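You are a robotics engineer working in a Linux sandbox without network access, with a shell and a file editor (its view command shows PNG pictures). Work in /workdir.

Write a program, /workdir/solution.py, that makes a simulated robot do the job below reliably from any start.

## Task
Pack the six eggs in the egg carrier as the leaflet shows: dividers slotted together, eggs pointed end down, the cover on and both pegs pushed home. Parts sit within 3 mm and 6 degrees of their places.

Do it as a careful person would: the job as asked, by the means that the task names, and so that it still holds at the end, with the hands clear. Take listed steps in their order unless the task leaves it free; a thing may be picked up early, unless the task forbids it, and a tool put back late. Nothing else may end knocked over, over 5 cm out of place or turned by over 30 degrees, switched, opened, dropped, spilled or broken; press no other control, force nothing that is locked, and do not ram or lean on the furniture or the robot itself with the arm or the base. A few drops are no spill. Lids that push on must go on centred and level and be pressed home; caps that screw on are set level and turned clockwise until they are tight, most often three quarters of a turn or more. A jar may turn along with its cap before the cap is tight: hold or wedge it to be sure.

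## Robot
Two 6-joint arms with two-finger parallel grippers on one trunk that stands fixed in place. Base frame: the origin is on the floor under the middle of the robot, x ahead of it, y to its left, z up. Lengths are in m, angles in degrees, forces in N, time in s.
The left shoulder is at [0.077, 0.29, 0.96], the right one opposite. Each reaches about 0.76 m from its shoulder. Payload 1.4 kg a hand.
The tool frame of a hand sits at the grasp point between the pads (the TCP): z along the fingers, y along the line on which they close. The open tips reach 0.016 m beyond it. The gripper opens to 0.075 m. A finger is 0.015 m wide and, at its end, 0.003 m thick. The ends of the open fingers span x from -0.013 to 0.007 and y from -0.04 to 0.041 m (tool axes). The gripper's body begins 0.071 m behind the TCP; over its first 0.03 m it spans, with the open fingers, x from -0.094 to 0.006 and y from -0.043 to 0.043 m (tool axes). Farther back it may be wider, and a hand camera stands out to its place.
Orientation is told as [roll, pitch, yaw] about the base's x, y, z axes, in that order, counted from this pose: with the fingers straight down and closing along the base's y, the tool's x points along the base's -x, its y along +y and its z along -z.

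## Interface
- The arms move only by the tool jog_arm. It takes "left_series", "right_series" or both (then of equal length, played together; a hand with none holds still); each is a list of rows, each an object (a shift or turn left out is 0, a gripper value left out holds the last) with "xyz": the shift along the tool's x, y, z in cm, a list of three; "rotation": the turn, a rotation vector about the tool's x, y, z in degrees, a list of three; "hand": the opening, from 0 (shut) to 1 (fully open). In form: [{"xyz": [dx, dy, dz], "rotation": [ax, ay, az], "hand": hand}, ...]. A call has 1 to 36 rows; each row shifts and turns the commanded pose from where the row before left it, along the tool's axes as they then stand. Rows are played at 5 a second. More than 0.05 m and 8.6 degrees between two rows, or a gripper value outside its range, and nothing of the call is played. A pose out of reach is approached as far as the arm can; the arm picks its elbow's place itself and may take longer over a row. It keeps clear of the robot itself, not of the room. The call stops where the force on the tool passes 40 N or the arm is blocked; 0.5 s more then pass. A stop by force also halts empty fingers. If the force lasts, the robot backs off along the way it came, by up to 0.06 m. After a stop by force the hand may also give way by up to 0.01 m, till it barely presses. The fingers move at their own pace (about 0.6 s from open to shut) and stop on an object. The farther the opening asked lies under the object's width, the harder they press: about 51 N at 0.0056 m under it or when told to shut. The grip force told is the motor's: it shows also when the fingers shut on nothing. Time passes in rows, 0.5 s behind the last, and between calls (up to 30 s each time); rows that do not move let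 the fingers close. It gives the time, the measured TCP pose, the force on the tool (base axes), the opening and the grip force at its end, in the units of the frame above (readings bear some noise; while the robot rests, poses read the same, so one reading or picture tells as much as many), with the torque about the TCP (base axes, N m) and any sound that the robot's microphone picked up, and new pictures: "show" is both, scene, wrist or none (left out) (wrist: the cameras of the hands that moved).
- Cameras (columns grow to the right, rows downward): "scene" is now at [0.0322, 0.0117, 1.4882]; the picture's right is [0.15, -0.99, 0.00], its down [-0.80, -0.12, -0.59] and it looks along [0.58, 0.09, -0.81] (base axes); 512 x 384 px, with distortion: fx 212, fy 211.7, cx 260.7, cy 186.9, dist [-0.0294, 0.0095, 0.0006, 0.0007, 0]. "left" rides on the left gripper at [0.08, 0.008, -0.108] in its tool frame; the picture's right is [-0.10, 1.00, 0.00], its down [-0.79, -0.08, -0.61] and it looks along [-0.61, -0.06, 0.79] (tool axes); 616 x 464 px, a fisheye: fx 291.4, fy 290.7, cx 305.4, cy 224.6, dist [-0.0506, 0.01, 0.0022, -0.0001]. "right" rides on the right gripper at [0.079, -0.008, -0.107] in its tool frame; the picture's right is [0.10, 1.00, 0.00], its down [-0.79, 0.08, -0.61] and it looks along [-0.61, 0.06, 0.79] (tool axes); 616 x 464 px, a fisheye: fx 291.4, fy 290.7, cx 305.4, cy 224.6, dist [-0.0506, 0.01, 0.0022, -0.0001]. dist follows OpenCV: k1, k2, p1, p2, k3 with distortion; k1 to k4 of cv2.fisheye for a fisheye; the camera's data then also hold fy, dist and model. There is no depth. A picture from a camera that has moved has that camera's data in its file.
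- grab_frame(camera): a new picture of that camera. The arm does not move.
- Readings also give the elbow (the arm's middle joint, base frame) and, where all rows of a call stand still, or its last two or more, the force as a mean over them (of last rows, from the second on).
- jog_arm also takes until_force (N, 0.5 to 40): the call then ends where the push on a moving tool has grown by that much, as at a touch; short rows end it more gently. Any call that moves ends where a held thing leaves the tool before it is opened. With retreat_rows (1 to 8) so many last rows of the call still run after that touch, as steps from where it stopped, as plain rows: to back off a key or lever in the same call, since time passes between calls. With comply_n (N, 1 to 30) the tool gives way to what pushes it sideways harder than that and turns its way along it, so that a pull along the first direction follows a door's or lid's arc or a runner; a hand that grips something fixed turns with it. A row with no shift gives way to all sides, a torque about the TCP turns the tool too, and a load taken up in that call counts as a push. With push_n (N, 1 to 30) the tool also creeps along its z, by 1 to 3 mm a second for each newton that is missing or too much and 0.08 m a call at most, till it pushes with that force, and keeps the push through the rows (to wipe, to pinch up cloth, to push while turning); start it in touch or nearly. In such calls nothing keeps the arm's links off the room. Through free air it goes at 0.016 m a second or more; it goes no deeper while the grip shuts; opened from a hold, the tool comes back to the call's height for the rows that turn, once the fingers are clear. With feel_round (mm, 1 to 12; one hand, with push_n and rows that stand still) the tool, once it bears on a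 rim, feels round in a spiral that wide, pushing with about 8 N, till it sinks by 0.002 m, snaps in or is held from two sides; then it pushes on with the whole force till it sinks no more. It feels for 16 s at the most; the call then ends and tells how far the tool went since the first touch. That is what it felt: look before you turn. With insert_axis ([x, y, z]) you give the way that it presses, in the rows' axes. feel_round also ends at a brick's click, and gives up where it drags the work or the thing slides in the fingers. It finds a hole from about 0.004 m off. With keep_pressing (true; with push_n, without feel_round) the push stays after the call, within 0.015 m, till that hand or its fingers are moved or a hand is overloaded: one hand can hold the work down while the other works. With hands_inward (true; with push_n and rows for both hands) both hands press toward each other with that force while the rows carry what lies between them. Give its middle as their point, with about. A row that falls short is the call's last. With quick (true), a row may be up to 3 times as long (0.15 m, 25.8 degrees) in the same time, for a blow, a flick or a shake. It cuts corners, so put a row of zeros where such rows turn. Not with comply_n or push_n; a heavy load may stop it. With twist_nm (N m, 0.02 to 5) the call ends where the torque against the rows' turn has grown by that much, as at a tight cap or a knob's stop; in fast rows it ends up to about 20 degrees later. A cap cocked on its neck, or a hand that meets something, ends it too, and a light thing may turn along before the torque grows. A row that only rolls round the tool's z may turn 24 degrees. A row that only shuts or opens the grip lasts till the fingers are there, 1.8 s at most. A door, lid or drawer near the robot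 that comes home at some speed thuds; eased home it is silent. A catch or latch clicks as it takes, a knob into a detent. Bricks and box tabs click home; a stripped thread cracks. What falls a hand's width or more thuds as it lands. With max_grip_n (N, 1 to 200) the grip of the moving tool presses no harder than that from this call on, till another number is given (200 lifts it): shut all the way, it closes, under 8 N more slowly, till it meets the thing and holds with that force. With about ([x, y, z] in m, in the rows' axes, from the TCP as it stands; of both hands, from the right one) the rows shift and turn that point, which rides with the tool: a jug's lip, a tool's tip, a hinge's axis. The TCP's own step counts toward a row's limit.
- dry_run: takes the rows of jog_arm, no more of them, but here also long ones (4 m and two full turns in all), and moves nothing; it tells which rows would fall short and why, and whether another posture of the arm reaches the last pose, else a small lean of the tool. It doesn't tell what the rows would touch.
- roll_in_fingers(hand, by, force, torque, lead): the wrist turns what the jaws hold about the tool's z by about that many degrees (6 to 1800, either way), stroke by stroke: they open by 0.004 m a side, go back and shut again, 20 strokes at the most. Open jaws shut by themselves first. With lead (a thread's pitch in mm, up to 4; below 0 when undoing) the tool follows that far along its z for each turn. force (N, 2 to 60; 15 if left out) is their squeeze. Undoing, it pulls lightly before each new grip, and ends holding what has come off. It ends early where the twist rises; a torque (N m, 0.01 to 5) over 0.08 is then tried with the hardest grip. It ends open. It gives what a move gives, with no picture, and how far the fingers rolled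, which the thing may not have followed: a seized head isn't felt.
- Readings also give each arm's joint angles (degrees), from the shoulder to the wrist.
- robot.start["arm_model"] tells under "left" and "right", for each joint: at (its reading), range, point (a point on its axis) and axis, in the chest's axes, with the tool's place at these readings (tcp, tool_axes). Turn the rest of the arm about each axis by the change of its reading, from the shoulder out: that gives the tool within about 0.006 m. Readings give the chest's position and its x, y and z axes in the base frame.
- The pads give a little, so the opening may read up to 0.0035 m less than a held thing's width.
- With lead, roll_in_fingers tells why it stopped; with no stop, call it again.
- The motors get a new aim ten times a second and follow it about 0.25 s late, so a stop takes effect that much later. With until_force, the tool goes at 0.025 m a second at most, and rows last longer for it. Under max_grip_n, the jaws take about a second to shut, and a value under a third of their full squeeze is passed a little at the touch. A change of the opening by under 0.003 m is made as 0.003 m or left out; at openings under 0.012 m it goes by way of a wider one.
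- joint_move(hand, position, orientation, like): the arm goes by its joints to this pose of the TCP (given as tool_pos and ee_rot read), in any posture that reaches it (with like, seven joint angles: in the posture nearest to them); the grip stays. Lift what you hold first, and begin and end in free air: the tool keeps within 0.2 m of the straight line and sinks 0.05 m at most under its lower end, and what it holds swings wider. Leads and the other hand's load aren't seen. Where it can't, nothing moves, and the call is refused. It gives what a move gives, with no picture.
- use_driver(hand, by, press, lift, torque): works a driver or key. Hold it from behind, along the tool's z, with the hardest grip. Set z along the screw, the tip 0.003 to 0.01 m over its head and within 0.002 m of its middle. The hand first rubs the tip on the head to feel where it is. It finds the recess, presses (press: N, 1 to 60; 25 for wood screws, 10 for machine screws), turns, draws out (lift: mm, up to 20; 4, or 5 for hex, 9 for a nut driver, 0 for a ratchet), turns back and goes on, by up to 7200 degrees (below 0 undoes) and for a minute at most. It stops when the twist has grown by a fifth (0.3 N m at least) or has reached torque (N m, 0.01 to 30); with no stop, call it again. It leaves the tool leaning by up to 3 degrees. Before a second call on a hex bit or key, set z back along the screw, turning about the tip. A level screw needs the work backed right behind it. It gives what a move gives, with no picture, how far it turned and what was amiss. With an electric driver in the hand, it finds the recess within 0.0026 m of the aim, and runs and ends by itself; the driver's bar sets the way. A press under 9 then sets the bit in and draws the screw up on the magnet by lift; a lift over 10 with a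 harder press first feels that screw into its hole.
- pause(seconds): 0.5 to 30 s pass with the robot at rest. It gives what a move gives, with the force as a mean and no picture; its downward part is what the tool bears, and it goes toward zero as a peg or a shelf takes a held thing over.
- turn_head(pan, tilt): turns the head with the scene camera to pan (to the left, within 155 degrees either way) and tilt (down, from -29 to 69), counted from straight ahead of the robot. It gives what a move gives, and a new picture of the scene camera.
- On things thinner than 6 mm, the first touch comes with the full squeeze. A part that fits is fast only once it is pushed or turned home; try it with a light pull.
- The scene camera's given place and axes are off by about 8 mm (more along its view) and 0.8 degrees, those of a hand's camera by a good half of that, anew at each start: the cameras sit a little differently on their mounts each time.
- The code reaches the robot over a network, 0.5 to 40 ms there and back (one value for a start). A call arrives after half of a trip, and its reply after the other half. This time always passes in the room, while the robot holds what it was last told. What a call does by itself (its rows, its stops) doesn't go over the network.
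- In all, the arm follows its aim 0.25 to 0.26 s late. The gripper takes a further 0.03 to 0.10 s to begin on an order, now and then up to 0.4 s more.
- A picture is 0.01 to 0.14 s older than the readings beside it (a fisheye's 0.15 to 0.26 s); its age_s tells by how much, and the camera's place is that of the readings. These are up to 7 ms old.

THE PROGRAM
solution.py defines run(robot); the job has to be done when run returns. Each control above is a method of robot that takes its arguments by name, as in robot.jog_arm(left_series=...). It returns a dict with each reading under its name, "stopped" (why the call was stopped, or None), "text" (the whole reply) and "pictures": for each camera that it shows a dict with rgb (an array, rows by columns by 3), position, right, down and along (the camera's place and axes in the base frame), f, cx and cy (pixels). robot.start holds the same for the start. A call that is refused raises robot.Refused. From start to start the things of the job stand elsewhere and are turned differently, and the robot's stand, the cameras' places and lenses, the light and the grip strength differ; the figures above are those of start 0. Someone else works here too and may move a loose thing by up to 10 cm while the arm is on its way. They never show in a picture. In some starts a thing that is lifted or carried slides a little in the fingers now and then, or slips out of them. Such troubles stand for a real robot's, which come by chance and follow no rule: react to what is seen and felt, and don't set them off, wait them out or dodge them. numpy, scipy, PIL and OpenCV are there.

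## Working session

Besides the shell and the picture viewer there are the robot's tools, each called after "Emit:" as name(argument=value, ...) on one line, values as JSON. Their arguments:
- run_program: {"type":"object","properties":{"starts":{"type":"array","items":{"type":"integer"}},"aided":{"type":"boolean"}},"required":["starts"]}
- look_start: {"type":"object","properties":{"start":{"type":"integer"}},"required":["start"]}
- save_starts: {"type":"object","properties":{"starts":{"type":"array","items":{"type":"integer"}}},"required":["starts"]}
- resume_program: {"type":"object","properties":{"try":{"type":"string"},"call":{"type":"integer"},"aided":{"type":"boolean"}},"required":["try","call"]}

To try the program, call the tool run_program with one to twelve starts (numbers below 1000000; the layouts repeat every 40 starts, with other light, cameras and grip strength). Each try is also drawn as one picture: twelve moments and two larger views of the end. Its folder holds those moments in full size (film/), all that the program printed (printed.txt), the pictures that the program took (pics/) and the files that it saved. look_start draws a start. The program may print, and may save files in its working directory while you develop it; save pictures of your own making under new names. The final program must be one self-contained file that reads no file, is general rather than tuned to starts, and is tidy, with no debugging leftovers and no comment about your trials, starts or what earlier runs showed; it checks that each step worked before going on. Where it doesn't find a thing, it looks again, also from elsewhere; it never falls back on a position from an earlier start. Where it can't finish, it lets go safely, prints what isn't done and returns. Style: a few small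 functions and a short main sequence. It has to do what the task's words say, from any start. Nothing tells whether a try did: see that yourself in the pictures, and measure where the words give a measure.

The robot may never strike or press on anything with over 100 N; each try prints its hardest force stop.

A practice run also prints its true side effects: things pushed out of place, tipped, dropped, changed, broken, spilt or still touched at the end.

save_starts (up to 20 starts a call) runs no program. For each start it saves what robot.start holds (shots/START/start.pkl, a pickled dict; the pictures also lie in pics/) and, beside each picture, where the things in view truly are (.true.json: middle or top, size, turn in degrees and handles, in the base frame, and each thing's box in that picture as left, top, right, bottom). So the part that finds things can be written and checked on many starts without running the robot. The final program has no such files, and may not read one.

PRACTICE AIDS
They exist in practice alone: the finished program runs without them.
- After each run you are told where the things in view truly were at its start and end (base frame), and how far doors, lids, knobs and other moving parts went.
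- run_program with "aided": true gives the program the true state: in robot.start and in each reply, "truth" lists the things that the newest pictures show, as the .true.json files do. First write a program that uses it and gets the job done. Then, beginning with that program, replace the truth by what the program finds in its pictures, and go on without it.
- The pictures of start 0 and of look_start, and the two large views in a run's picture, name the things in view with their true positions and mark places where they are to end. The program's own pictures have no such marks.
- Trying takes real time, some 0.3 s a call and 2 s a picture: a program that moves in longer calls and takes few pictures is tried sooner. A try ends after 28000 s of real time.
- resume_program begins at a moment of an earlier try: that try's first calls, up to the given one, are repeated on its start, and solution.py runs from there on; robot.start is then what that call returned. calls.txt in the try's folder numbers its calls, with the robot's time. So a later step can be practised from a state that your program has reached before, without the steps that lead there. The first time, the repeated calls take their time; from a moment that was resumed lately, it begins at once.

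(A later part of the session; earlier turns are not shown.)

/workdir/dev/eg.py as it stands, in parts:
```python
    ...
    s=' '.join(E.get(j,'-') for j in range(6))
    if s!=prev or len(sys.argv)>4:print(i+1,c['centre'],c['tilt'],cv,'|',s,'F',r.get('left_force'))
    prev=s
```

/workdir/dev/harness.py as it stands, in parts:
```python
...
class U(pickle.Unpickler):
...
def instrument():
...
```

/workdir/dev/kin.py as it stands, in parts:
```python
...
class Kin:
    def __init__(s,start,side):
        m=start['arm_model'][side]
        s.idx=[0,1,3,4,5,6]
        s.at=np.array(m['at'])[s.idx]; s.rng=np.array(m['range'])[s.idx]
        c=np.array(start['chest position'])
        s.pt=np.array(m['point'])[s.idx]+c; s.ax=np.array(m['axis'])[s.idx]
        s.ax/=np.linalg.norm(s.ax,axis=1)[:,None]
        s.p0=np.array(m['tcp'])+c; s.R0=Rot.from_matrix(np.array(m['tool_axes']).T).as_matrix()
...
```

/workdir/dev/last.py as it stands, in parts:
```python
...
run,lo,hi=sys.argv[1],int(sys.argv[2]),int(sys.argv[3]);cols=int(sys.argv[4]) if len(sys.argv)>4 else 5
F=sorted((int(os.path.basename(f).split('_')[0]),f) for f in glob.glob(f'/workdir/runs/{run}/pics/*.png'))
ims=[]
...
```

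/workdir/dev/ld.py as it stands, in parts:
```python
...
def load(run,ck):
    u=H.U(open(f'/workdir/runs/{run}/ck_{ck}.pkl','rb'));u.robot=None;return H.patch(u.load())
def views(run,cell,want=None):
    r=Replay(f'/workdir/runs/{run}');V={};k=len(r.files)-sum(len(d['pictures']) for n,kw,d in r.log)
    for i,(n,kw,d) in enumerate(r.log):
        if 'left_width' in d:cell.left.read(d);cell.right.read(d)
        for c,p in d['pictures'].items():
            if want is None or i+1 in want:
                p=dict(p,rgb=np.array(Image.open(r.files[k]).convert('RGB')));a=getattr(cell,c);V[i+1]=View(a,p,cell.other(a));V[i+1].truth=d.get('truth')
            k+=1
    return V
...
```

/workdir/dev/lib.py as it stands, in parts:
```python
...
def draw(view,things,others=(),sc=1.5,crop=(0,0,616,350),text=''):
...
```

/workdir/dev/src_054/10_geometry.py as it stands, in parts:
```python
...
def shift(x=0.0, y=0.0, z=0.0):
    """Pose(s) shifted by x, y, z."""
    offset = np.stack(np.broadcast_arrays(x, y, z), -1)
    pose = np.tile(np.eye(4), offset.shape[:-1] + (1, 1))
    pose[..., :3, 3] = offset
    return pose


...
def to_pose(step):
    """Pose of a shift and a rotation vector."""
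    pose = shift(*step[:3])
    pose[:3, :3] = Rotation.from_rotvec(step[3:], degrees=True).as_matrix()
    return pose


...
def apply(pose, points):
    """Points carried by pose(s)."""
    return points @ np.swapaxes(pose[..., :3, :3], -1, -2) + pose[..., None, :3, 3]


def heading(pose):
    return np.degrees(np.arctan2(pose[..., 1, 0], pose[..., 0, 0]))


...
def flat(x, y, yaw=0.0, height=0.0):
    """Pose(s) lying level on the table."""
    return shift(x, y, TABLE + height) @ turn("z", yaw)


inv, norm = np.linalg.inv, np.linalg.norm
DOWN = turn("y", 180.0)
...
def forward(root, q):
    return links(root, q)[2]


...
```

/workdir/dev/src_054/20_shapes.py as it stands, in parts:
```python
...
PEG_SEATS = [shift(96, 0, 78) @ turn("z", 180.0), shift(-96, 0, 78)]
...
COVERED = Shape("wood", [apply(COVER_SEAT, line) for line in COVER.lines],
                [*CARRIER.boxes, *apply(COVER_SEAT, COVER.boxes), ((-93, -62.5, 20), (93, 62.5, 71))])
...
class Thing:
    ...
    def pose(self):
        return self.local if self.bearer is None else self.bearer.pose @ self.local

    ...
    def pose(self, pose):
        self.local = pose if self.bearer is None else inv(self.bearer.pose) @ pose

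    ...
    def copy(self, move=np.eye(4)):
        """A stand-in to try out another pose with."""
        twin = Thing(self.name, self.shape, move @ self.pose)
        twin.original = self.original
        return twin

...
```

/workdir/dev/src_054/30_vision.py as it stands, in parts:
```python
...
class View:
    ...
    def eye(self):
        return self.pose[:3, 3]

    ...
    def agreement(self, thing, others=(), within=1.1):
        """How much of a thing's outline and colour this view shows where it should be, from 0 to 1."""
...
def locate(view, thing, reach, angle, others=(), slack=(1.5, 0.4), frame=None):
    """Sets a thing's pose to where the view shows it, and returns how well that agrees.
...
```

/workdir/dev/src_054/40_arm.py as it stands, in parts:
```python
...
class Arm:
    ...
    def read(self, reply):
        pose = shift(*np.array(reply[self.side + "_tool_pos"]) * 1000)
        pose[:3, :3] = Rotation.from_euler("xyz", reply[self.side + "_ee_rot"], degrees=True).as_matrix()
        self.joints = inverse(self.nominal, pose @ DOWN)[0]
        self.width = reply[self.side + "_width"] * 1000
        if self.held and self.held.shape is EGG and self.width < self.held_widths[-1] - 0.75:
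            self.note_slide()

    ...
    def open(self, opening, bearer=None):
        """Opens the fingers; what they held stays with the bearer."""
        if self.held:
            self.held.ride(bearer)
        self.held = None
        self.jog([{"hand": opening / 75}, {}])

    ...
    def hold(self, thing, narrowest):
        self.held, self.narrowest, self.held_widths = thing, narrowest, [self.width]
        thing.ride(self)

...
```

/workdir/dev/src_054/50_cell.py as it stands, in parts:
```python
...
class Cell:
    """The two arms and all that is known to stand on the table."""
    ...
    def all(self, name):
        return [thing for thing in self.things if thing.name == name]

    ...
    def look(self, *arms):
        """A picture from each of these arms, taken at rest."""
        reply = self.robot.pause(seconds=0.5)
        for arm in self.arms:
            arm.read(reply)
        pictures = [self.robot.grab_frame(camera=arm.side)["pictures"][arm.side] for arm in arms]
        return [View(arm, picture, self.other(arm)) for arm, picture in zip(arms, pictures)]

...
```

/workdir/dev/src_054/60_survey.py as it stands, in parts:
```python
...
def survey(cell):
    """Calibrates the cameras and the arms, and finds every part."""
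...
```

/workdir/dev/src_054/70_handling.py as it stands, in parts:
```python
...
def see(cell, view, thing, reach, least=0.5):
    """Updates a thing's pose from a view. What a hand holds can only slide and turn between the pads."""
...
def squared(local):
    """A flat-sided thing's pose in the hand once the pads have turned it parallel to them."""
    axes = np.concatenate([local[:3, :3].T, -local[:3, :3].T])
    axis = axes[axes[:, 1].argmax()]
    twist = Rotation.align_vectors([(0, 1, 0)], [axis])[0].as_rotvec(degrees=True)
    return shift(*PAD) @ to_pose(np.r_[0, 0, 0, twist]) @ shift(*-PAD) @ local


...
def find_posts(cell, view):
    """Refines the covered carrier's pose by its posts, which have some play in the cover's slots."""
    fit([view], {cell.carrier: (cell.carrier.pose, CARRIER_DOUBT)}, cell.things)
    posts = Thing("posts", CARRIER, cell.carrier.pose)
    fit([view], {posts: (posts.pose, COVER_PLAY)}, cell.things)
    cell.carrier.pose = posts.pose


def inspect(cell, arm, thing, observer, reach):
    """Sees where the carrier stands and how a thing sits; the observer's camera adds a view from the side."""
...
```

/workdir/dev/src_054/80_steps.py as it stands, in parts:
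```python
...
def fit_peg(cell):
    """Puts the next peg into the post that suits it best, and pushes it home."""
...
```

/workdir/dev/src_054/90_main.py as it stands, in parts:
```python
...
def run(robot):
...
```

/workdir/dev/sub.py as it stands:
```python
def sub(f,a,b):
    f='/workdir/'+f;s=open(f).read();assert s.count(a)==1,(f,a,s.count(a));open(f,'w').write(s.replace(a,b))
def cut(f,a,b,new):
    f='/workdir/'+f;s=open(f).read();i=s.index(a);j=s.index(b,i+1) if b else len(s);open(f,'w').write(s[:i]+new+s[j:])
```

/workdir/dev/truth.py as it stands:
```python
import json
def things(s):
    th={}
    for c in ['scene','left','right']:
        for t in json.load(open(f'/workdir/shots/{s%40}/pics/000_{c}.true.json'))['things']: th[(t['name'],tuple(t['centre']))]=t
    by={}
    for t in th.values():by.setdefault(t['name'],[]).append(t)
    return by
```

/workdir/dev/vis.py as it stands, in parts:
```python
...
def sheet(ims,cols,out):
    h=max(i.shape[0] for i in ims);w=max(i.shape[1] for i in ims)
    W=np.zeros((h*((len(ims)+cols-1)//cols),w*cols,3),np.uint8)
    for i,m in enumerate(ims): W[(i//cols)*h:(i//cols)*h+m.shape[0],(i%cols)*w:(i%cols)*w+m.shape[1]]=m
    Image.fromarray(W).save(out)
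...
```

View /workdir/pics/m.png

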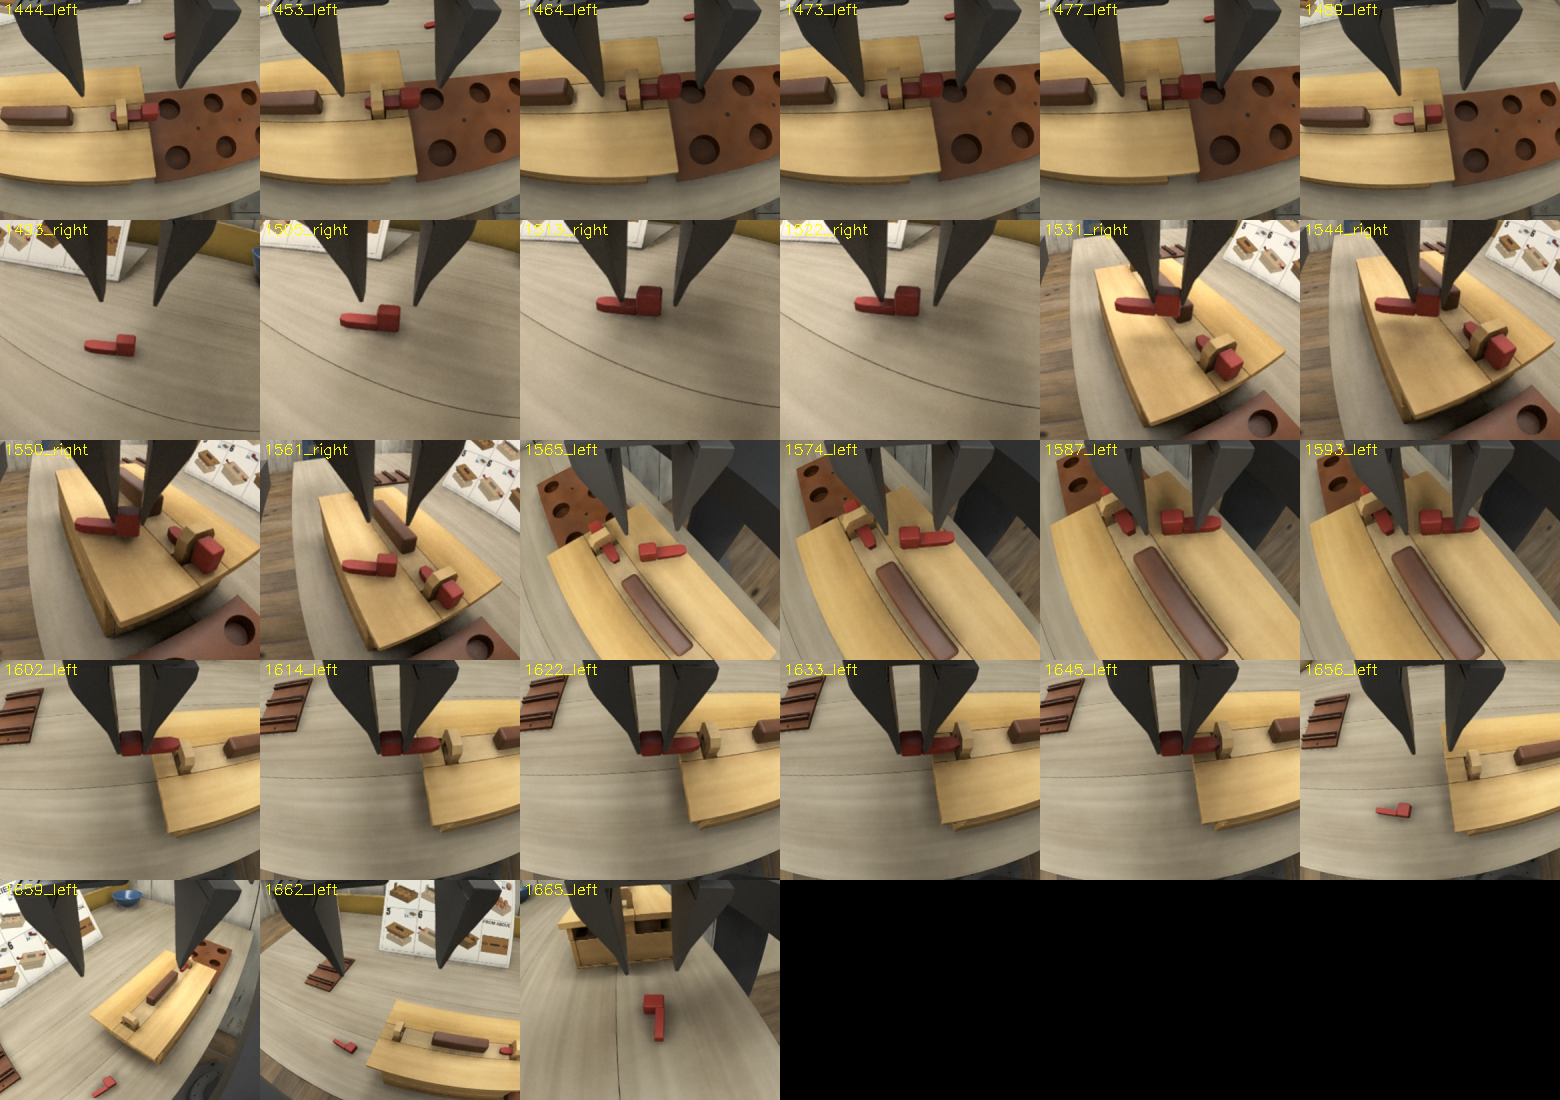

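```bash
cd /workdir; cat src/30_vision.py; cat dev/rec.py
```

```text
# ---------------------------------------------------------------- vision

class View:
    """A picture of a hand's camera, with the arm's readings at that moment."""

    def __init__(self, arm, picture, other=None):
        self.arm, self.joints, self.width = arm, arm.joints, arm.width
        self.rgb = cv2.GaussianBlur(picture["rgb"].astype(np.float32), (0, 0), 0.7)
        self.focal, self.centre = np.array([picture["f"], picture["fy"]]), np.array([picture["cx"], picture["cy"]])
        self.lens, self.other = picture["dist"], other and (other, other.joints, other.width)
        self.refresh()

    def refresh(self):
        """Takes up the arm's present calibration, and masks the grippers out."""
        self.pose, self.maps = self.arm.tool_at(self.joints) @ self.arm.mount, {}
        free = np.zeros(self.rgb.shape[:2], np.uint8)
        cv2.circle(free, tuple(self.centre.astype(int).tolist()), 292, 1, -1)
        free[345:] = 0
        for arm, joints, width in filter(None, [(self.arm, self.joints, self.width), self.other]):
            for part in fingers(width) + ([] if arm is self.arm else HOUSINGS):
                points = apply(arm.tool_at(joints), part)
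                if apply(inv(self.pose), points)[:, 2].min() > 5:
                    cv2.fillConvexPoly(free, cv2.convexHull(self.project(points).round().astype(np.int32)), 0)
        self.free = cv2.erode(free, np.ones((7, 7), np.uint8), borderValue=0)

    @property
    def eye(self):
        return self.pose[:3, 3]

    def project(self, points):
        local = (points - self.eye) @ self.pose[:3, :3]
        off = np.hypot(local[..., 0], local[..., 1]) + 1e-9
        angle = np.minimum(np.arctan2(off, local[..., 2]), 1.6)
        bent = angle * np.polyval([*self.lens[::-1], 1.0], angle ** 2)
        return self.centre + self.focal * local[..., :2] * (bent / off)[..., None]

    @staticmethod
    def at(image, pixels):
        """Nearest pixel values; the image may be a stack whose layer is the third coordinate."""
        u = np.clip(pixels[..., 0] + 0.5, 0, image.shape[-1] - 1).astype(int)
        v = np.clip(pixels[..., 1] + 0.5, 0, image.shape[-2] - 1).astype(int)
        return image[v, u] if image.ndim == 2 else image[pixels[..., 2].astype(int), v, u]

    def colour(self, name):
        """How well each pixel matches a colour, from 0 to 1. Glaring pixels may be redder than they look."""
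        if name not in self.maps:
            mean, spread = COLOURS[name]
            off = (tint(cv2.blur(self.rgb, (2, 2))) - tint(self.arm.white) - mean) / spread
            off[(self.rgb[..., 0] > 236) & (off[..., 0] < 0) & (name == "wood"), 0] = 0
            self.maps[name] = np.exp(-0.5 * (off ** 2).sum(2) ** 2 / 4).astype(np.float32) * self.free
        return self.maps[name]

    def nearness(self):
        """For each of twelve directions, how near each pixel is to an edge that runs that way."""
        if "edges" not in self.maps:
            gx, gy = (cv2.Sobel(self.rgb / self.arm.white, cv2.CV_32F, i, 1 - i) / 8 for i in (1, 0))
            xx, xy, yy = (gx * gx).sum(2), (gx * gy).sum(2), (gy * gy).sum(2)
            angle, size = np.arctan2(2 * xy, xx - yy) / 2, np.sqrt((xx + yy + np.hypot(xx - yy, 2 * xy)) / 2)
            parts = [(2000 * size * f(angle)).astype(np.int16) for f in (np.cos, np.sin)]
            edges = (cv2.Canny(*parts, 45, 80, L2gradient=True) > 0) & (self.free > 0)
            layers = [~(edges & (np.abs(np.sin(angle - k * np.pi / 12)) < 0.3)) for k in range(12)]
            distance = np.array([cv2.distanceTransform(m.astype(np.uint8), cv2.DIST_L2, 3) for m in layers])
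            self.maps["edges"] = 1 / (1 + np.minimum(distance, 50) ** 2 / 5)
        return self.maps["edges"]

    def normals(self, points, directions):
        run = self.project(points + 0.1 * directions) - self.project(points)
        return run[:, ::-1] * (-1, 1) / (norm(run, axis=1, keepdims=True) + 1e-9)

    def find_edges(self, pixels, normals, window, dark_to_light=False):
        """The distance along each normal to the likeliest edge within the window; nan where there is none."""
        steps = np.arange(-window - 1, window + 1.01, 0.5)
        grid = pixels[:, None] + steps[:, None] * normals[:, None]
        sideways = (normals[:, ::-1] * (-1, 1))[:, None]
        profile = sum(cv2.remap(self.rgb, (grid + k * sideways).astype(np.float32), None, cv2.INTER_LINEAR)
                      for k in (-1.2, 0, 1.2)) / (3 * self.arm.white)
        rise = profile[:, 2:] - profile[:, :-2]
        slope = rise.mean(2) if dark_to_light else norm(rise, axis=2)
        strength = slope / (profile[:, 2:] + profile[:, :-2]).mean(2) if dark_to_light else np.minimum(slope, 0.2)
        peak = (slope[:, 1:-1] >= slope[:, 2:]) & (slope[:, 1:-1] > slope[:, :-2])
        merit = peak * strength[:, 1:-1] * np.exp(-(steps[2:-2] / window) ** 2 * (0.5 if dark_to_light else 1))
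        rows, best = np.arange(len(pixels)), merit.argmax(1) + 1
        before, top, after = slope[rows, best - 1], slope[rows, best], slope[rows, best + 1]
        offset = steps[best + 1] + 0.25 * (before - after) / np.minimum(before - 2 * top + after, -1e-6)
        return np.where((merit.max(1) > 0) & (strength[rows, best] > 0.035), offset, np.nan)

    def outline(self, thing, others=(), masked=True):
        """The points on a thing's edges that this view can see, and the edges' directions."""
        points, directions = thing.shape.edges(apply(inv(thing.pose), self.eye[None])[0])
        points, directions = apply(thing.pose, points), directions @ thing.pose[:3, :3].T
        seen = self.at(self.free, self.project(points)) > 0 if masked else np.ones(len(points), bool)
        for body in ([] if thing.shape is EGG else [thing]) + [o for o in others if o is not thing.original]:
            seen[seen] = ~body.hides(points[seen], self.eye)
        return points[seen], directions[seen]

    def shows(self, thing, others=()):
        """How much of a thing's outline is in plain view."""
        return len(self.outline(thing, others)[0]) / (len(self.outline(thing, masked=False)[0]) + 1)

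    def match(self, thing, moves, others=()):
        """A quick score for a thing's edges and colour after each of many small moves."""
        points, directions = self.outline(thing, others, masked=False)
        if len(points) < 8:
            return np.zeros(len(moves))
        some = np.linspace(0, len(points) - 1, min(len(points), 130)).astype(int)
        points, normals = points[some], self.normals(points[some], directions[some])
        layer = np.round(np.arctan2(normals[:, 1], normals[:, 0]) * 12 / np.pi) % 12
        pixels = self.project(apply(moves, points))
        free = self.at(self.free, pixels)
        near = self.at(self.nearness(), np.dstack([pixels, np.broadcast_to(layer, free.shape)])) * free
        inside = self.project(apply(moves, 0.7 * points[::4] + 0.3 * thing.middle))
        colour = self.at(self.colour(thing.shape.colour), inside)
        return (near.sum(1) + 2 * colour.sum(1)) / (free.sum(1) + 0.25 * len(points))

    def agreement(self, thing, others=(), within=1.1):
        """How much of a thing's outline and colour this view shows where it should be, from 0 to 1."""
        points, directions = self.outline(thing, others)
        if len(points) < 15:
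            return 0.0
        hits = np.abs(self.find_edges(self.project(points), self.normals(points, directions), 2)) < within
        inside = self.project(0.7 * points + 0.3 * thing.middle)
        colour = self.at(self.colour(thing.shape.colour), inside).sum() / (self.at(self.free, inside).sum() + 3)
        return hits.sum() / (len(points) + 5) * min(1.0, (0.3 if thing.shape.radius < 100 else 0.6) + 1.4 * colour)


def tint(rgb):
    red, green, blue = np.moveaxis(np.log(rgb + 8), -1, 0)
    return np.stack([red - green, green - blue, green], -1)


def fit(views, freedom, others=()):
    """Moves things and views till the things' edges match the pictures.

    freedom maps each of them that may move to a frame, and to how far it may shift and turn in that frame.
    """
    bodies = list(freedom)
    starts = [body.pose for body in bodies]
    stiffness = np.concatenate([freedom[body][1] for body in bodies]) ** -2.0
    moves = np.zeros(6 * len(bodies))
    for window in (5, 4, 3, 3, 2, 2):
        slopes, offsets = [np.zeros((0, len(moves)))], [np.zeros(0)]
        for view, thing in product(views, [body for body in bodies if isinstance(body, Thing)]):
            points, directions = view.outline(thing, others)
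            if len(points) == 0:
                continue
            pixels, normals = view.project(points), view.normals(points, directions)
            offset = view.find_edges(pixels, normals, window)
            pull = np.stack([((view.project(points + 0.1 * e) - pixels) * normals).sum(1) * 10 for e in np.eye(3)], 1)
            slope = np.zeros((len(points), len(bodies), 6))
            for body, sign in ((thing, 1), (view, -1)):
                if body in freedom:
                    frame = freedom[body][0]
                    lever, force = apply(inv(frame), points), sign * pull @ frame[:3, :3]
                    slope[:, bodies.index(body)] = np.c_[force, np.radians(np.cross(lever, force))]
            slopes.append(slope.reshape(len(points), -1)[np.isfinite(offset)])
            offsets.append(offset[np.isfinite(offset)])
        slope, offset, step = np.concatenate(slopes), np.concatenate(offsets), np.zeros(len(moves))
        for scale in (window, window / 2, window / 4, window / 4):
            weighted = slope.T * 0.7 / (1 + ((offset - slope @ step) / scale) ** 2)
            step = np.linalg.solve(weighted @ slope + np.diag(stiffness), weighted @ offset - stiffness * moves)
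        moves += step
        for body, start, move in zip(bodies, starts, moves.reshape(-1, 6)):
            frame = freedom[body][0]
            body.pose = frame @ to_pose(move) @ inv(frame) @ start


def search(view, thing, frame, reach, angle, others=()):
    """The likeliest poses of a thing that is shifted by up to reach and turned by up to angle in the frame's plane."""
    step = max(2.2 * norm(thing.middle - view.eye) / view.focal[0], reach / 16)
    grid = np.mgrid[-reach:reach + step / 2:step, -reach:reach + step / 2:step].reshape(2, -1).T
    moves = shift(*(grid[norm(grid, axis=1) <= reach + step] @ frame[:3, :2].T).T)
    count = int(np.radians(angle) * thing.shape.radius / step / 1.3 + 0.5)
    found = []
    for turned in np.linspace(-angle, angle, 2 * count + 1) if count else [0.0]:
        trial = thing.copy(frame @ turn("z", turned) @ inv(frame))
        score = view.match(trial, moves, others) * (1 - 0.03 * norm(moves[:, :3, 3], axis=1) / reach)
        found.append((score.max(), moves[score.argmax()] @ trial.pose))
    scores = np.array([0] + [score for score, _ in found] + [0])
    peaks = [found[i] for i in np.flatnonzero((scores[1:-1] >= scores[:-2]) & (scores[1:-1] > scores[2:]))]
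    return [pose for _, pose in sorted(peaks, key=lambda peak: -peak[0])[:3]]


def shake(view, thing, slack, others=()):
    """Improves a rough pose by trying many small changes of its distance, place and tilt."""
    random = np.random.default_rng(0)
    for scale in (1, 1, 0.7, 0.5, 0.3):
        ray = (thing.middle - view.eye) / norm(thing.middle - view.eye)
        draws = random.normal(size=(1500, 7)) * scale * (np.arange(1500) > 0)[:, None]
        moves = shift(*(thing.middle + 3 * draws[:, :3] + 1.5 * slack[0] * draws[:, 6:] * ray).T)
        moves[:, :3, :3] = Rotation.from_rotvec(0.8 * slack[1] * draws[:, 3:6], degrees=True).as_matrix()
        moves = moves @ shift(*-thing.middle)
        thing.pose = moves[view.match(thing, moves, others).argmax()] @ thing.pose


def locate(view, thing, reach, angle, others=(), slack=(1.5, 0.4), frame=None):
    """Sets a thing's pose to where the view shows it, and returns how well that agrees.

    It is sought in the frame's plane (its own, if none is given), which it may leave by the slack (mm, degrees).
    A large slack is for a camera that is not yet calibrated; then other heights are tried too.
    """
    start = thing.pose
    best = (0.0, start)
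    angle = min(angle, thing.shape.symmetry / 2) if frame is None else angle
    spread = np.array([4, 4, slack[0], slack[1], slack[1], 4 if angle else slack[1]])
    for rise in (0, 2, -2, 4, -4, 6, -6) if slack[0] > 5 else (0,):
        thing.pose = shift(z=rise * slack[0]) @ start
        for thing.pose in search(view, thing, thing.pose if frame is None else frame, reach, angle, others):
            if slack[0] > 5:
                shake(view, thing, slack, others)
            fit([view], {thing: (thing.pose if frame is None else frame, spread)}, others)
            best = max(best, (view.agreement(thing, others), thing.pose), key=lambda option: option[0])
            if best[0] > 0.9:
                break
        if best[0] > 0.85:
            break
    thing.pose = best[1]
    return best[0]


def spots(views, shape, size):
    """Places on the table that stand out by a shape's colour over about that size, the best first."""
    x, y = np.mgrid[100:860:3.0, -680:760:3.0]
    places = np.stack([x, y, np.full_like(x, TABLE + shape.middle[2])], -1)
    total, weight = 0, 0.05
    for view in views:
        pixels, nearness = view.project(places), (300 / norm(places - view.eye, axis=-1)) ** 2
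        total = total + view.at(view.colour(shape.colour), pixels) * nearness
        weight = weight + view.at(view.free, pixels) * nearness
    score, around = (cv2.GaussianBlur(total / weight, (0, 0), size / k) for k in (12, 4))
    score = (score - around) * ((x > TABLE_EDGE) & (x < 800 - shape.radius) & (np.abs(y - 40) < 640))
    peaks = (score == cv2.dilate(score, np.ones((int(size / 4) * 2 + 1,) * 2))) & (score > 0.07)
    return places[peaks][np.argsort(-score[peaks])][:, :2]


# ---------------------------------------------------------------- calibration

NEAR_BODY = np.array([0.0, 11.0, 94.0, 74.0, 0.0, 0.0])
OFFSET_SPREAD = np.array([0.7, 0.7, 1.2, 2.5, 2.0, 2.5] * 2 + [2.5] * 6)


def measure_table_colour(views):
    """The colour of the table top: the commonest among the lighter half of what lies on it."""
    x, y = np.mgrid[300:560:5.0, -400:500:5.0]
    samples = []
    for view in views:
        pixels = view.project(np.stack([x, y, np.full_like(x, TABLE)], -1))
        u, v = pixels[view.at(view.free, pixels) > 0].round().astype(int).T
        samples.append(view.rgb[v, u])
    samples = np.concatenate(samples)
    samples = samples[samples[:, 2] > np.percentile(samples[:, 2], 45)]
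    return np.median(samples, 0).astype(np.float32)


def fit_mount(arm, views):
    """Finds how the camera sits on the hand from the fingers' outlines."""
    nominal, spread, move = arm.mount, np.array([4.4, 2.5, 4.7, 0.4, 0.4, 0.4]), np.zeros(6)

    def project(view, move, points):
        view.pose = shift(*move[:3]) @ nominal @ to_pose(np.r_[0, 0, 0, move[3:]])
        return view.project(points)

    for window in (24, 20, 14, 10, 7, 5, 4, 3, 2, 2):
        matches = []
        for view, sign in product(views, (1, -1)):
            tip = [(6.2, 0.8, 15.6), (6.2, 2.2, 15.6)]
            lines = [(FINGER_FRONT, (0, sign, 0)), (tip, (0, 0, 1)), (FINGER_REAR, (0, -sign, 0))]
            for line, outward in lines[:3 if view.width > 35 else 2]:
                points, directions = along(finger(line, view.width, sign), 0.4 if line is tip else 2)
                pixels, normals = project(view, move, points), view.normals(points, directions)
                away = view.project(points + 0.1 * np.array(outward)) - pixels
                normals *= np.sign((away * normals).sum(1, keepdims=True))
                offset = view.find_edges(pixels, normals, window, dark_to_light=True)
                good = np.isfinite(offset)
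                matches.append((view, points[good], (pixels + offset[:, None] * normals)[good], normals[good]))

        def misfit(move):
            errors = np.concatenate([((project(v, move, p) - seen) * n).sum(1) for v, p, seen, n in matches])
            return np.r_[np.sign(errors) * np.sqrt(np.log1p((4 * errors / window) ** 2)) / 2, move / spread]

        move = least_squares(misfit, move, max_nfev=8).x
    arm.mount = shift(*move[:3]) @ nominal @ to_pose(np.r_[0, 0, 0, move[3:]])


def fit_offsets(arms, things, sightings):
    """Finds the arms' offsets and roots and the things' poses from (view, thing, its pose as that camera saw it).

    Returns each sighting's misfit.
    """
    hand, part = np.array([(arms.index(view.arm), things.index(thing)) for view, thing, _ in sightings]).T
    joints, nominal = np.array([view.joints for view, _, _ in sightings]), np.array([arm.nominal for arm in arms])
    seen = np.array([view.arm.mount @ pose for view, _, pose in sightings])
    spread = np.repeat([1.3, 0.3], 3) * norm([pose[:3, 3] for _, _, pose in sightings], axis=1)[:, None] / 300

    def unpack(x):
        """A root is shifted so that the tool is read about right when it is near the body."""
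        offsets = x[:12].reshape(2, 6)
        moved = between(forward(np.zeros(3), NEAR_BODY), forward(np.zeros(3), NEAR_BODY + offsets))[:, :3]
        return offsets, nominal - moved + x[12:18].reshape(2, 3), flat(*x[18:].reshape(-1, 3).T)

    def misfits(x):
        offsets, roots, poses = unpack(x)
        return between(poses[part], forward(roots[hand].T, joints + offsets[hand]) @ seen) / spread

    x = guess = np.concatenate([np.zeros(18)] + [(*thing.pose[:2, 3], heading(thing.pose)) for thing in things])
    doubt = np.r_[OFFSET_SPREAD, np.full(3 * len(things), 100)]
    for loss in ("linear", "soft_l1"):
        x = least_squares(lambda x: np.r_[misfits(x).ravel(), (x - guess) / doubt], x, loss=loss, f_scale=2).x
    offsets, roots, poses = unpack(x)
    for i, arm in enumerate(arms):
        arm.offsets, arm.root = offsets[i], roots[i]
    for thing, pose in zip(things, poses):
        thing.pose = pose
    return norm(misfits(x), axis=1)
"""Recording / replaying robot for development."""
import pickle,os,glob,json,numpy as np
from PIL import Image
class Recorder:
    def __init__(s,robot):
        s.robot=robot;s.start=robot.start;s.Refused=robot.Refused;s.log=[]
    def __getattr__(s,name):
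        def call(**kw):
            r=getattr(s.robot,name)(**kw)
            d={k:v for k,v in r.items() if k not in('pictures','text')}
            d['pictures']={c:{k:v for k,v in p.items() if k!='rgb'} for c,p in (r.get('pictures') or {}).items()}
            s.log.append((name,kw,d));return r
        return call
    def save(s):
        st={k:v for k,v in s.start.items() if k!='pictures'}
        pickle.dump((st,s.log),open('rec.pkl','wb'))
class Ended(BaseException):pass
class Replay:
    class Refused(Exception):pass
    def __init__(s,folder):
        s.folder=folder;s.start,s.log=pickle.load(open(folder+'/rec.pkl','rb'));s.n=0
        s.files=sorted(f for f in glob.glob(folder+'/pics/*.png') if not os.path.basename(f).startswith('000'))
        s.files.sort(key=lambda f:int(os.path.basename(f).split('_')[0]));s.k=0
    def __getattr__(s,name):
        def call(**kw):
            if s.n>=len(s.log):raise Ended('log ended')
            n,k,d=s.log[s.n]
            if n!=name or set(k)!=set(kw):raise Ended(f'diverged at {s.n}: {n} {list(k)} vs {name} {list(kw)}')
            s.n+=1;d=dict(d);d['pictures']={c:dict(p) for c,p in d['pictures'].items()}
            for c,p in d['pictures'].items():
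                p['rgb']=np.array(Image.open(s.files[s.k]).convert('RGB'));s.k+=1
            return d
        return call
```

Emit:
save_starts(starts=[96])

```text
shots/96: start.pkl, pics/000_scene.true.json, pics/000_right.true.json, pics/000_left.true.json
```

```bash
cd /workdir; cat > dev/picrun.py <<'E'
"""A fake robot made of a self-contained run's pictures: calibrates from its survey, and gives later views."""
from lib import *
import harness as H
def campose(j):
    P=np.eye(4);P[:3,:3]=Rotation.from_matrix(np.array([j['right'],j['down'],j['along']]).T).as_matrix();P[:3,3]=np.array(j['position'])*1000;return P
class Pics:
    class Refused(Exception):pass
    def __init__(s,run):
        st=pickle.load(open(f"/workdir/shots/{run.split('start')[1]}/start.pkl",'rb'));s.start=st;s.state={k:v for k,v in st.items() if k!='pictures'};s.mount={}
        for a in('left','right'):
            T=shift(*np.array(st[a+'_tool_pos'])*1000);T[:3,:3]=Rotation.from_euler('xyz',st[a+'_ee_rot'],degrees=True).as_matrix()
            s.mount[a]=inv(T)@campose(st['pictures'][a])
        F=sorted((int(os.path.basename(f).split('_')[0]),f) for f in glob.glob(f'/workdir/runs/{run}/pics/*.png'))
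        s.F=[(n,f,f[:-4].split('_')[-1]) for n,f in F if n];s.k=0;s.state['stopped']=None
    def set(s,k):
        n,f,a=s.F[k];T=campose(json.load(open(f[:-3]+'json')))@inv(s.mount[a])
        s.state[a+'_tool_pos']=T[:3,3]/1000;s.state[a+'_ee_rot']=Rotation.from_matrix(T[:3,:3]).as_euler('xyz',degrees=True)
    def jog_arm(s,**k):
        for a in('left','right'):
            for r in k.get(a+'_series',[]):
                if 'hand' in r:s.state[a+'_width']=r['hand']*.075
                T=shift(*np.array(s.state[a+'_tool_pos'])*1000);T[:3,:3]=Rotation.from_euler('xyz',s.state[a+'_ee_rot'],degrees=True).as_matrix()
                T=T@DOWN@to_pose(np.r_[np.array(r.get('xyz',[0,0,0]))*10,r.get('rotation',[0,0,0])])@DOWN
                s.state[a+'_tool_pos']=T[:3,3]/1000;s.state[a+'_ee_rot']=Rotation.from_matrix(T[:3,:3]).as_euler('xyz',degrees=True)
        return dict(s.state)
    def pause(s,**k):s.set(s.k);return dict(s.state)
    def grab_frame(s,camera):
        n,f,a=s.F[s.k];assert a==camera,(n,a);s.k+=1
        return dict(s.state,pictures={a:dict(json.load(open(f[:-3]+'json')),rgb=np.array(Image.open(f).convert('RGB')))})
    def view(s,cell,n,width):
        s.k=[m for m,_,_ in s.F].index(n);a=s.F[s.k][2];s.state[a+'_width']=width/1000
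        return cell.look(getattr(cell,a))[0]
def surveyed(run):
    r=Pics(run);f=f'/workdir/runs/{run}/survey.pkl'
    if not os.path.exists(f):
        cell=Cell(r);survey(cell);cell.robot=cell.left.robot=cell.right.robot=None;H.P(open(f,'wb')).dump(cell)
    cell=H.U(open(f,'rb')).load();cell.robot=cell.left.robot=cell.right.robot=r;return cell,r
E
time python3 - <<'E'
import sys;sys.path.insert(0,'/workdir/dev')
from picrun import *
cell,r=surveyed('054_start96')
print([(t.name,t.pose[:3,3].round()) for t in cell.things]);print(cell.left.offsets,cell.right.offsets)
for n in (1602,1614,1622,1633,1645,1656):
    v=r.view(cell,n,18);print(n,cell.left.pose[:3,3],Rotation.from_matrix((cell.left.pose@DOWN)[:3,:3]).as_euler('ZYX',degrees=True))
E
```

```text
[('deck', array([0., 0., 0.])), ('carrier', array([486., 181., 740.])), ('cover', array([328., 499., 740.])), ('tray', array([336., -99., 740.])), ('rack', array([512., 491., 740.])), ('divider', array([462., 492., 748.])), ('divider', array([512., 491., 748.])), ('divider', array([562., 491., 748.])), ('egg', array([ 298., -174.,  745.])), ('egg', array([298., -23., 745.])), ('egg', array([373., -23., 745.])), ('egg', array([373., -98., 744.])), ('egg', array([298., -98., 744.])), ('egg', array([ 373., -174.,  745.])), ('peg', array([473.,  -6., 738.])), ('peg', array([547., -75., 738.]))]
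[ 0.06 -0.2  -0.01 -1.59 -0.62  1.31] [ 0.04  1.11 -0.11  0.5  -0.76 -1.14]
1602 [336.18 292.69 875.15] [-1.91 -0.73 -1.2 ]
1614 [331.14 294.41 862.13] [0.98 0.74 1.14]
1622 [329.6  292.2  854.69] [0.32 1.34 1.05]
1633 [330.   282.59 853.88] [0.26 1.07 1.2 ]
1645 [330.91 274.54 854.26] [0.33 0.79 2.52]
1656 [331.61 274.2  900.78] [0.33 0.91 2.65]
real	0m39.572s
user	0m38.237s
sys	0m1.094s
```

```bash
cd /workdir; cat > /tmp/c.py <<'E'
import sys;sys.path.insert(0,'/workdir/dev')
from picrun import *
cell,r=surveyed('054_start96')
c=cell.carrier;c.shape=COVERED;c.pose=flat(340,143,90);peg=cell.all('peg')[0]
cell.things=[cell.deck,c,cell.tray,peg];L=cell.left
v=r.view(cell,1602,18);see(cell,v,c,16);find_posts(cell,v);print(c.pose[:3,3],heading(c.pose))
peg.pose=c.pose@PEG_SEATS[0]@shift(-39,0,27);L.hold(peg,10);print(peg.local[:3,3]);
peg.local=shift(y=-apply(peg.local,np.array([[-16,0,0.]]))[0,1])@squared(peg.local)
ims=[]
for n in (1602,1614,1622,1633,1645):
    r.k=[m for m,_,_ in r.F].index(n);r.state['left_width']=.0175
    k=r.k;inspect(cell,L,peg,None,16 if n==1602 else 5);r.k=k;v=cell.look(L)[0]
    rel=inv(c.pose)@peg.pose
    t=c.copy();s=locate(v,t,16,3,cell.things)
    print(n,'carrier',c.pose[:3,3],'%.1f'%heading(c.pose),'%.2f'%v.agreement(c,cell.things),'wide',t.pose[:3,3],'%.2f'%s,'peg',rel[:3,3],Rotation.from_matrix(rel[:3,:3]).as_euler('ZYX',degrees=True),'%.2f'%v.agreement(peg,cell.things),peg.local[:3,3])
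    ims.append(draw(v,[c,peg],cell.things,sc=3,crop=(170,130,400,290),text=str(n)))
sheet(ims,2)
E
python3 /tmp/c.py
```

```text
[337.77 141.31 739.48] 90.11446975208015
[ -1.47 -15.53  31.2 ]
1602 carrier [337.78 141.25 739.47] 90.1 0.41 wide [339.51 141.41 739.47] 0.81 peg [133.99  -2.66 108.64] [177.86  -1.13   0.01] 0.79 [ -4.2  -16.59  27.61]
1614 carrier [336.49 140.41 739.7 ] 89.9 0.47 wide [337.82 140.54 739.72] 0.77 peg [138.02   1.8   94.44] [-179.06    1.13   -1.19] 0.77 [ -4.23 -16.61  27.6 ]
1622 carrier [337.37 141.3  739.63] 90.1 0.40 wide [339.06 141.3  739.59] 0.74 peg [134.73   3.93  87.24] [-179.86    1.12   -2.06] 0.77 [ -4.25 -16.59  27.61]
1633 carrier [336.92 138.71 740.32] 89.9 0.39 wide [338.51 138.75 740.32] 0.69 peg [127.46   3.43  86.16] [-179.71    1.48   -1.8 ] 0.66 [ -4.27 -16.58  27.61]
1645 carrier [337.49 130.98 740.53] 89.6 0.40 wide [339.04 131.17 740.52] 0.72 peg [127.62   3.52  86.24] [-179.38    2.9    -1.5 ] 0.67 [ -4.27 -16.56  27.63]
```

View /workdir/pics/m.png

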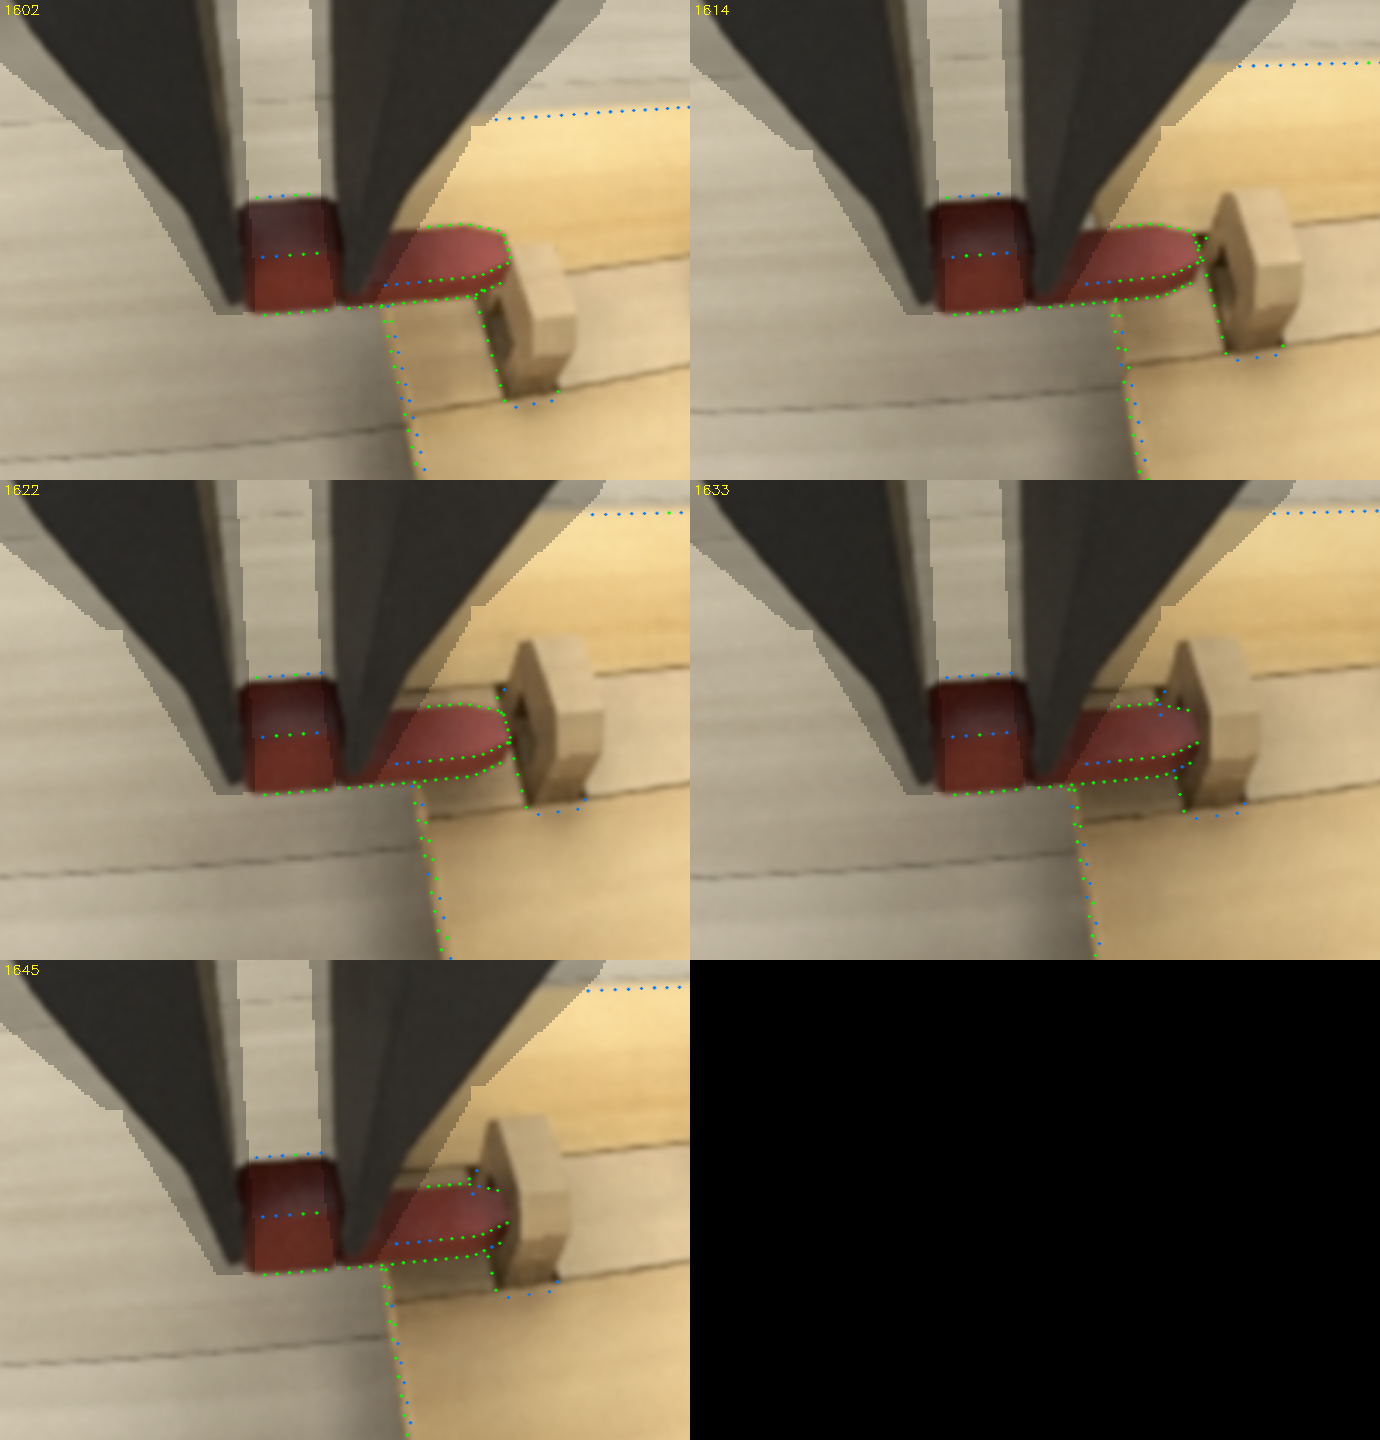

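```bash
cd /workdir; python3 - <<'E'
import sys;sys.path.insert(0,'/workdir/dev')
from sub import *
sub('dev/picrun.py',"""                if 'hand' in r:s.state[a+'_width']=r['hand']*.075
""","""                if 'hand' in r:s.state[a+'_width']=s.grip/1000 if 'max_grip_n' in k else r['hand']*.075
""")
sub('dev/picrun.py',"s.k=0;","s.k=0;s.grip=17.5;")
E
cat > /tmp/c.py <<'E'
import sys;sys.path.insert(0,'/workdir/dev')
from picrun import *
import lib
cell,r=surveyed('054_start96')
c=cell.carrier;c.shape=COVERED;c.pose=flat(340,141,90);p0,peg=cell.all('peg')
cell.things=[cell.deck,c,cell.tray,peg,p0];L=cell.left
p0.bearer=c;p0.local=PEG_SEATS[1];p0.seated=True
r.view(cell,1493,36);v=r.view(cell,1489,48);see(cell,v,c,16);find_posts(cell,v);print(c.pose[:3,3],heading(c.pose))
for a in cell.arms:a.command=forward(a.nominal,a.joints)
os.makedirs('/tmp/w',exist_ok=True);os.chdir('/tmp/w')
H.R=r;H.n=lambda:r.F[r.k-1][0];r.log=[('x',{},{'left_force':[0]*3,'right_force':[0]*3})]*3;H.instrument()
try:lib.fit_peg(cell)
except Exception as e:print(repr(e))
E
rm -rf /tmp/w; python3 /tmp/c.py; grep -v slide /tmp/w/log.txt | cut -c1-150
```

```text
[336.98 137.85 742.32] 89.91002650311543
1561  / inspect : the peg is not where it was
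Lost('the peg is not where it was')
1489  APPROACH peg
1489    travel l [260.0 420.0 990.0] q [ 28.  -7. 109.  72.  -4. -29.]
1489    travel r [538.8 -94.9 812.2] q [23. 51. 68. 37. -1. -4.]
1493    see r peg 0.94 moved [-1.9 -0.4 -1.3 0.4 0.5 0.5]
1505    see r peg 0.91 moved [0.6 -1.2 0.3 -0.0 -0.0 -0.5]
1513    see r peg 0.90 moved [-0.7 -1.2 0.5 0.2 0.1 0.9]
1522    see r peg 0.86 moved [-0.5 0.6 0.1 0.1 0.1 0.2]
1522  shut r 17.5
1522  PUT
1522    carry r 0 calls err [-0.1 -3.4 6.1 0.6 -0.7 0.4]
1531      see r carrier 0.72 moved [-2.2 1.8 1.4 0.0 -0.7 -0.6]
1531      see r peg 0.88 moved [1.5 2.5 6.3 0.0 0.0 0.0]
1531    => peg [-51.5 37.2 109.1] ypr [59.6 -1.1 1.3] grip [6.7 16.0 26.7] F [0.0 0.0 0.0]
1544      see r carrier 0.59 moved [-1.2 -0.6 0.1 -0.1 -0.1 -1.0]
1544    => peg [-50.0 38.7 92.3] ypr [60.8 -0.1 0.6] grip [6.7 16.0 26.7] F [0.0 0.0 0.0]
1550      see r carrier 0.50 moved [-2.1 -0.8 -0.5 -0.3 -0.5 -0.5]
1550      see r peg 0.86 moved [-0.3 -0.6 0.4 0.0 0.0 0.0]
1550    => peg [-50.7 39.7 81.6] ypr [60.3 -1.6 1.0] grip [7.2 16.0 26.0] F [0.0 0.0 0.0]
1561      see r carrier 0.67 moved [0.3 1.5 3.1 0.4 -0.3 0.8]
1561      see r peg 0.04 moved [4.5 8.0 10.4 8.9 -5.3 0.2]
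1561    FAILED in inspect : the peg is not where it was
```

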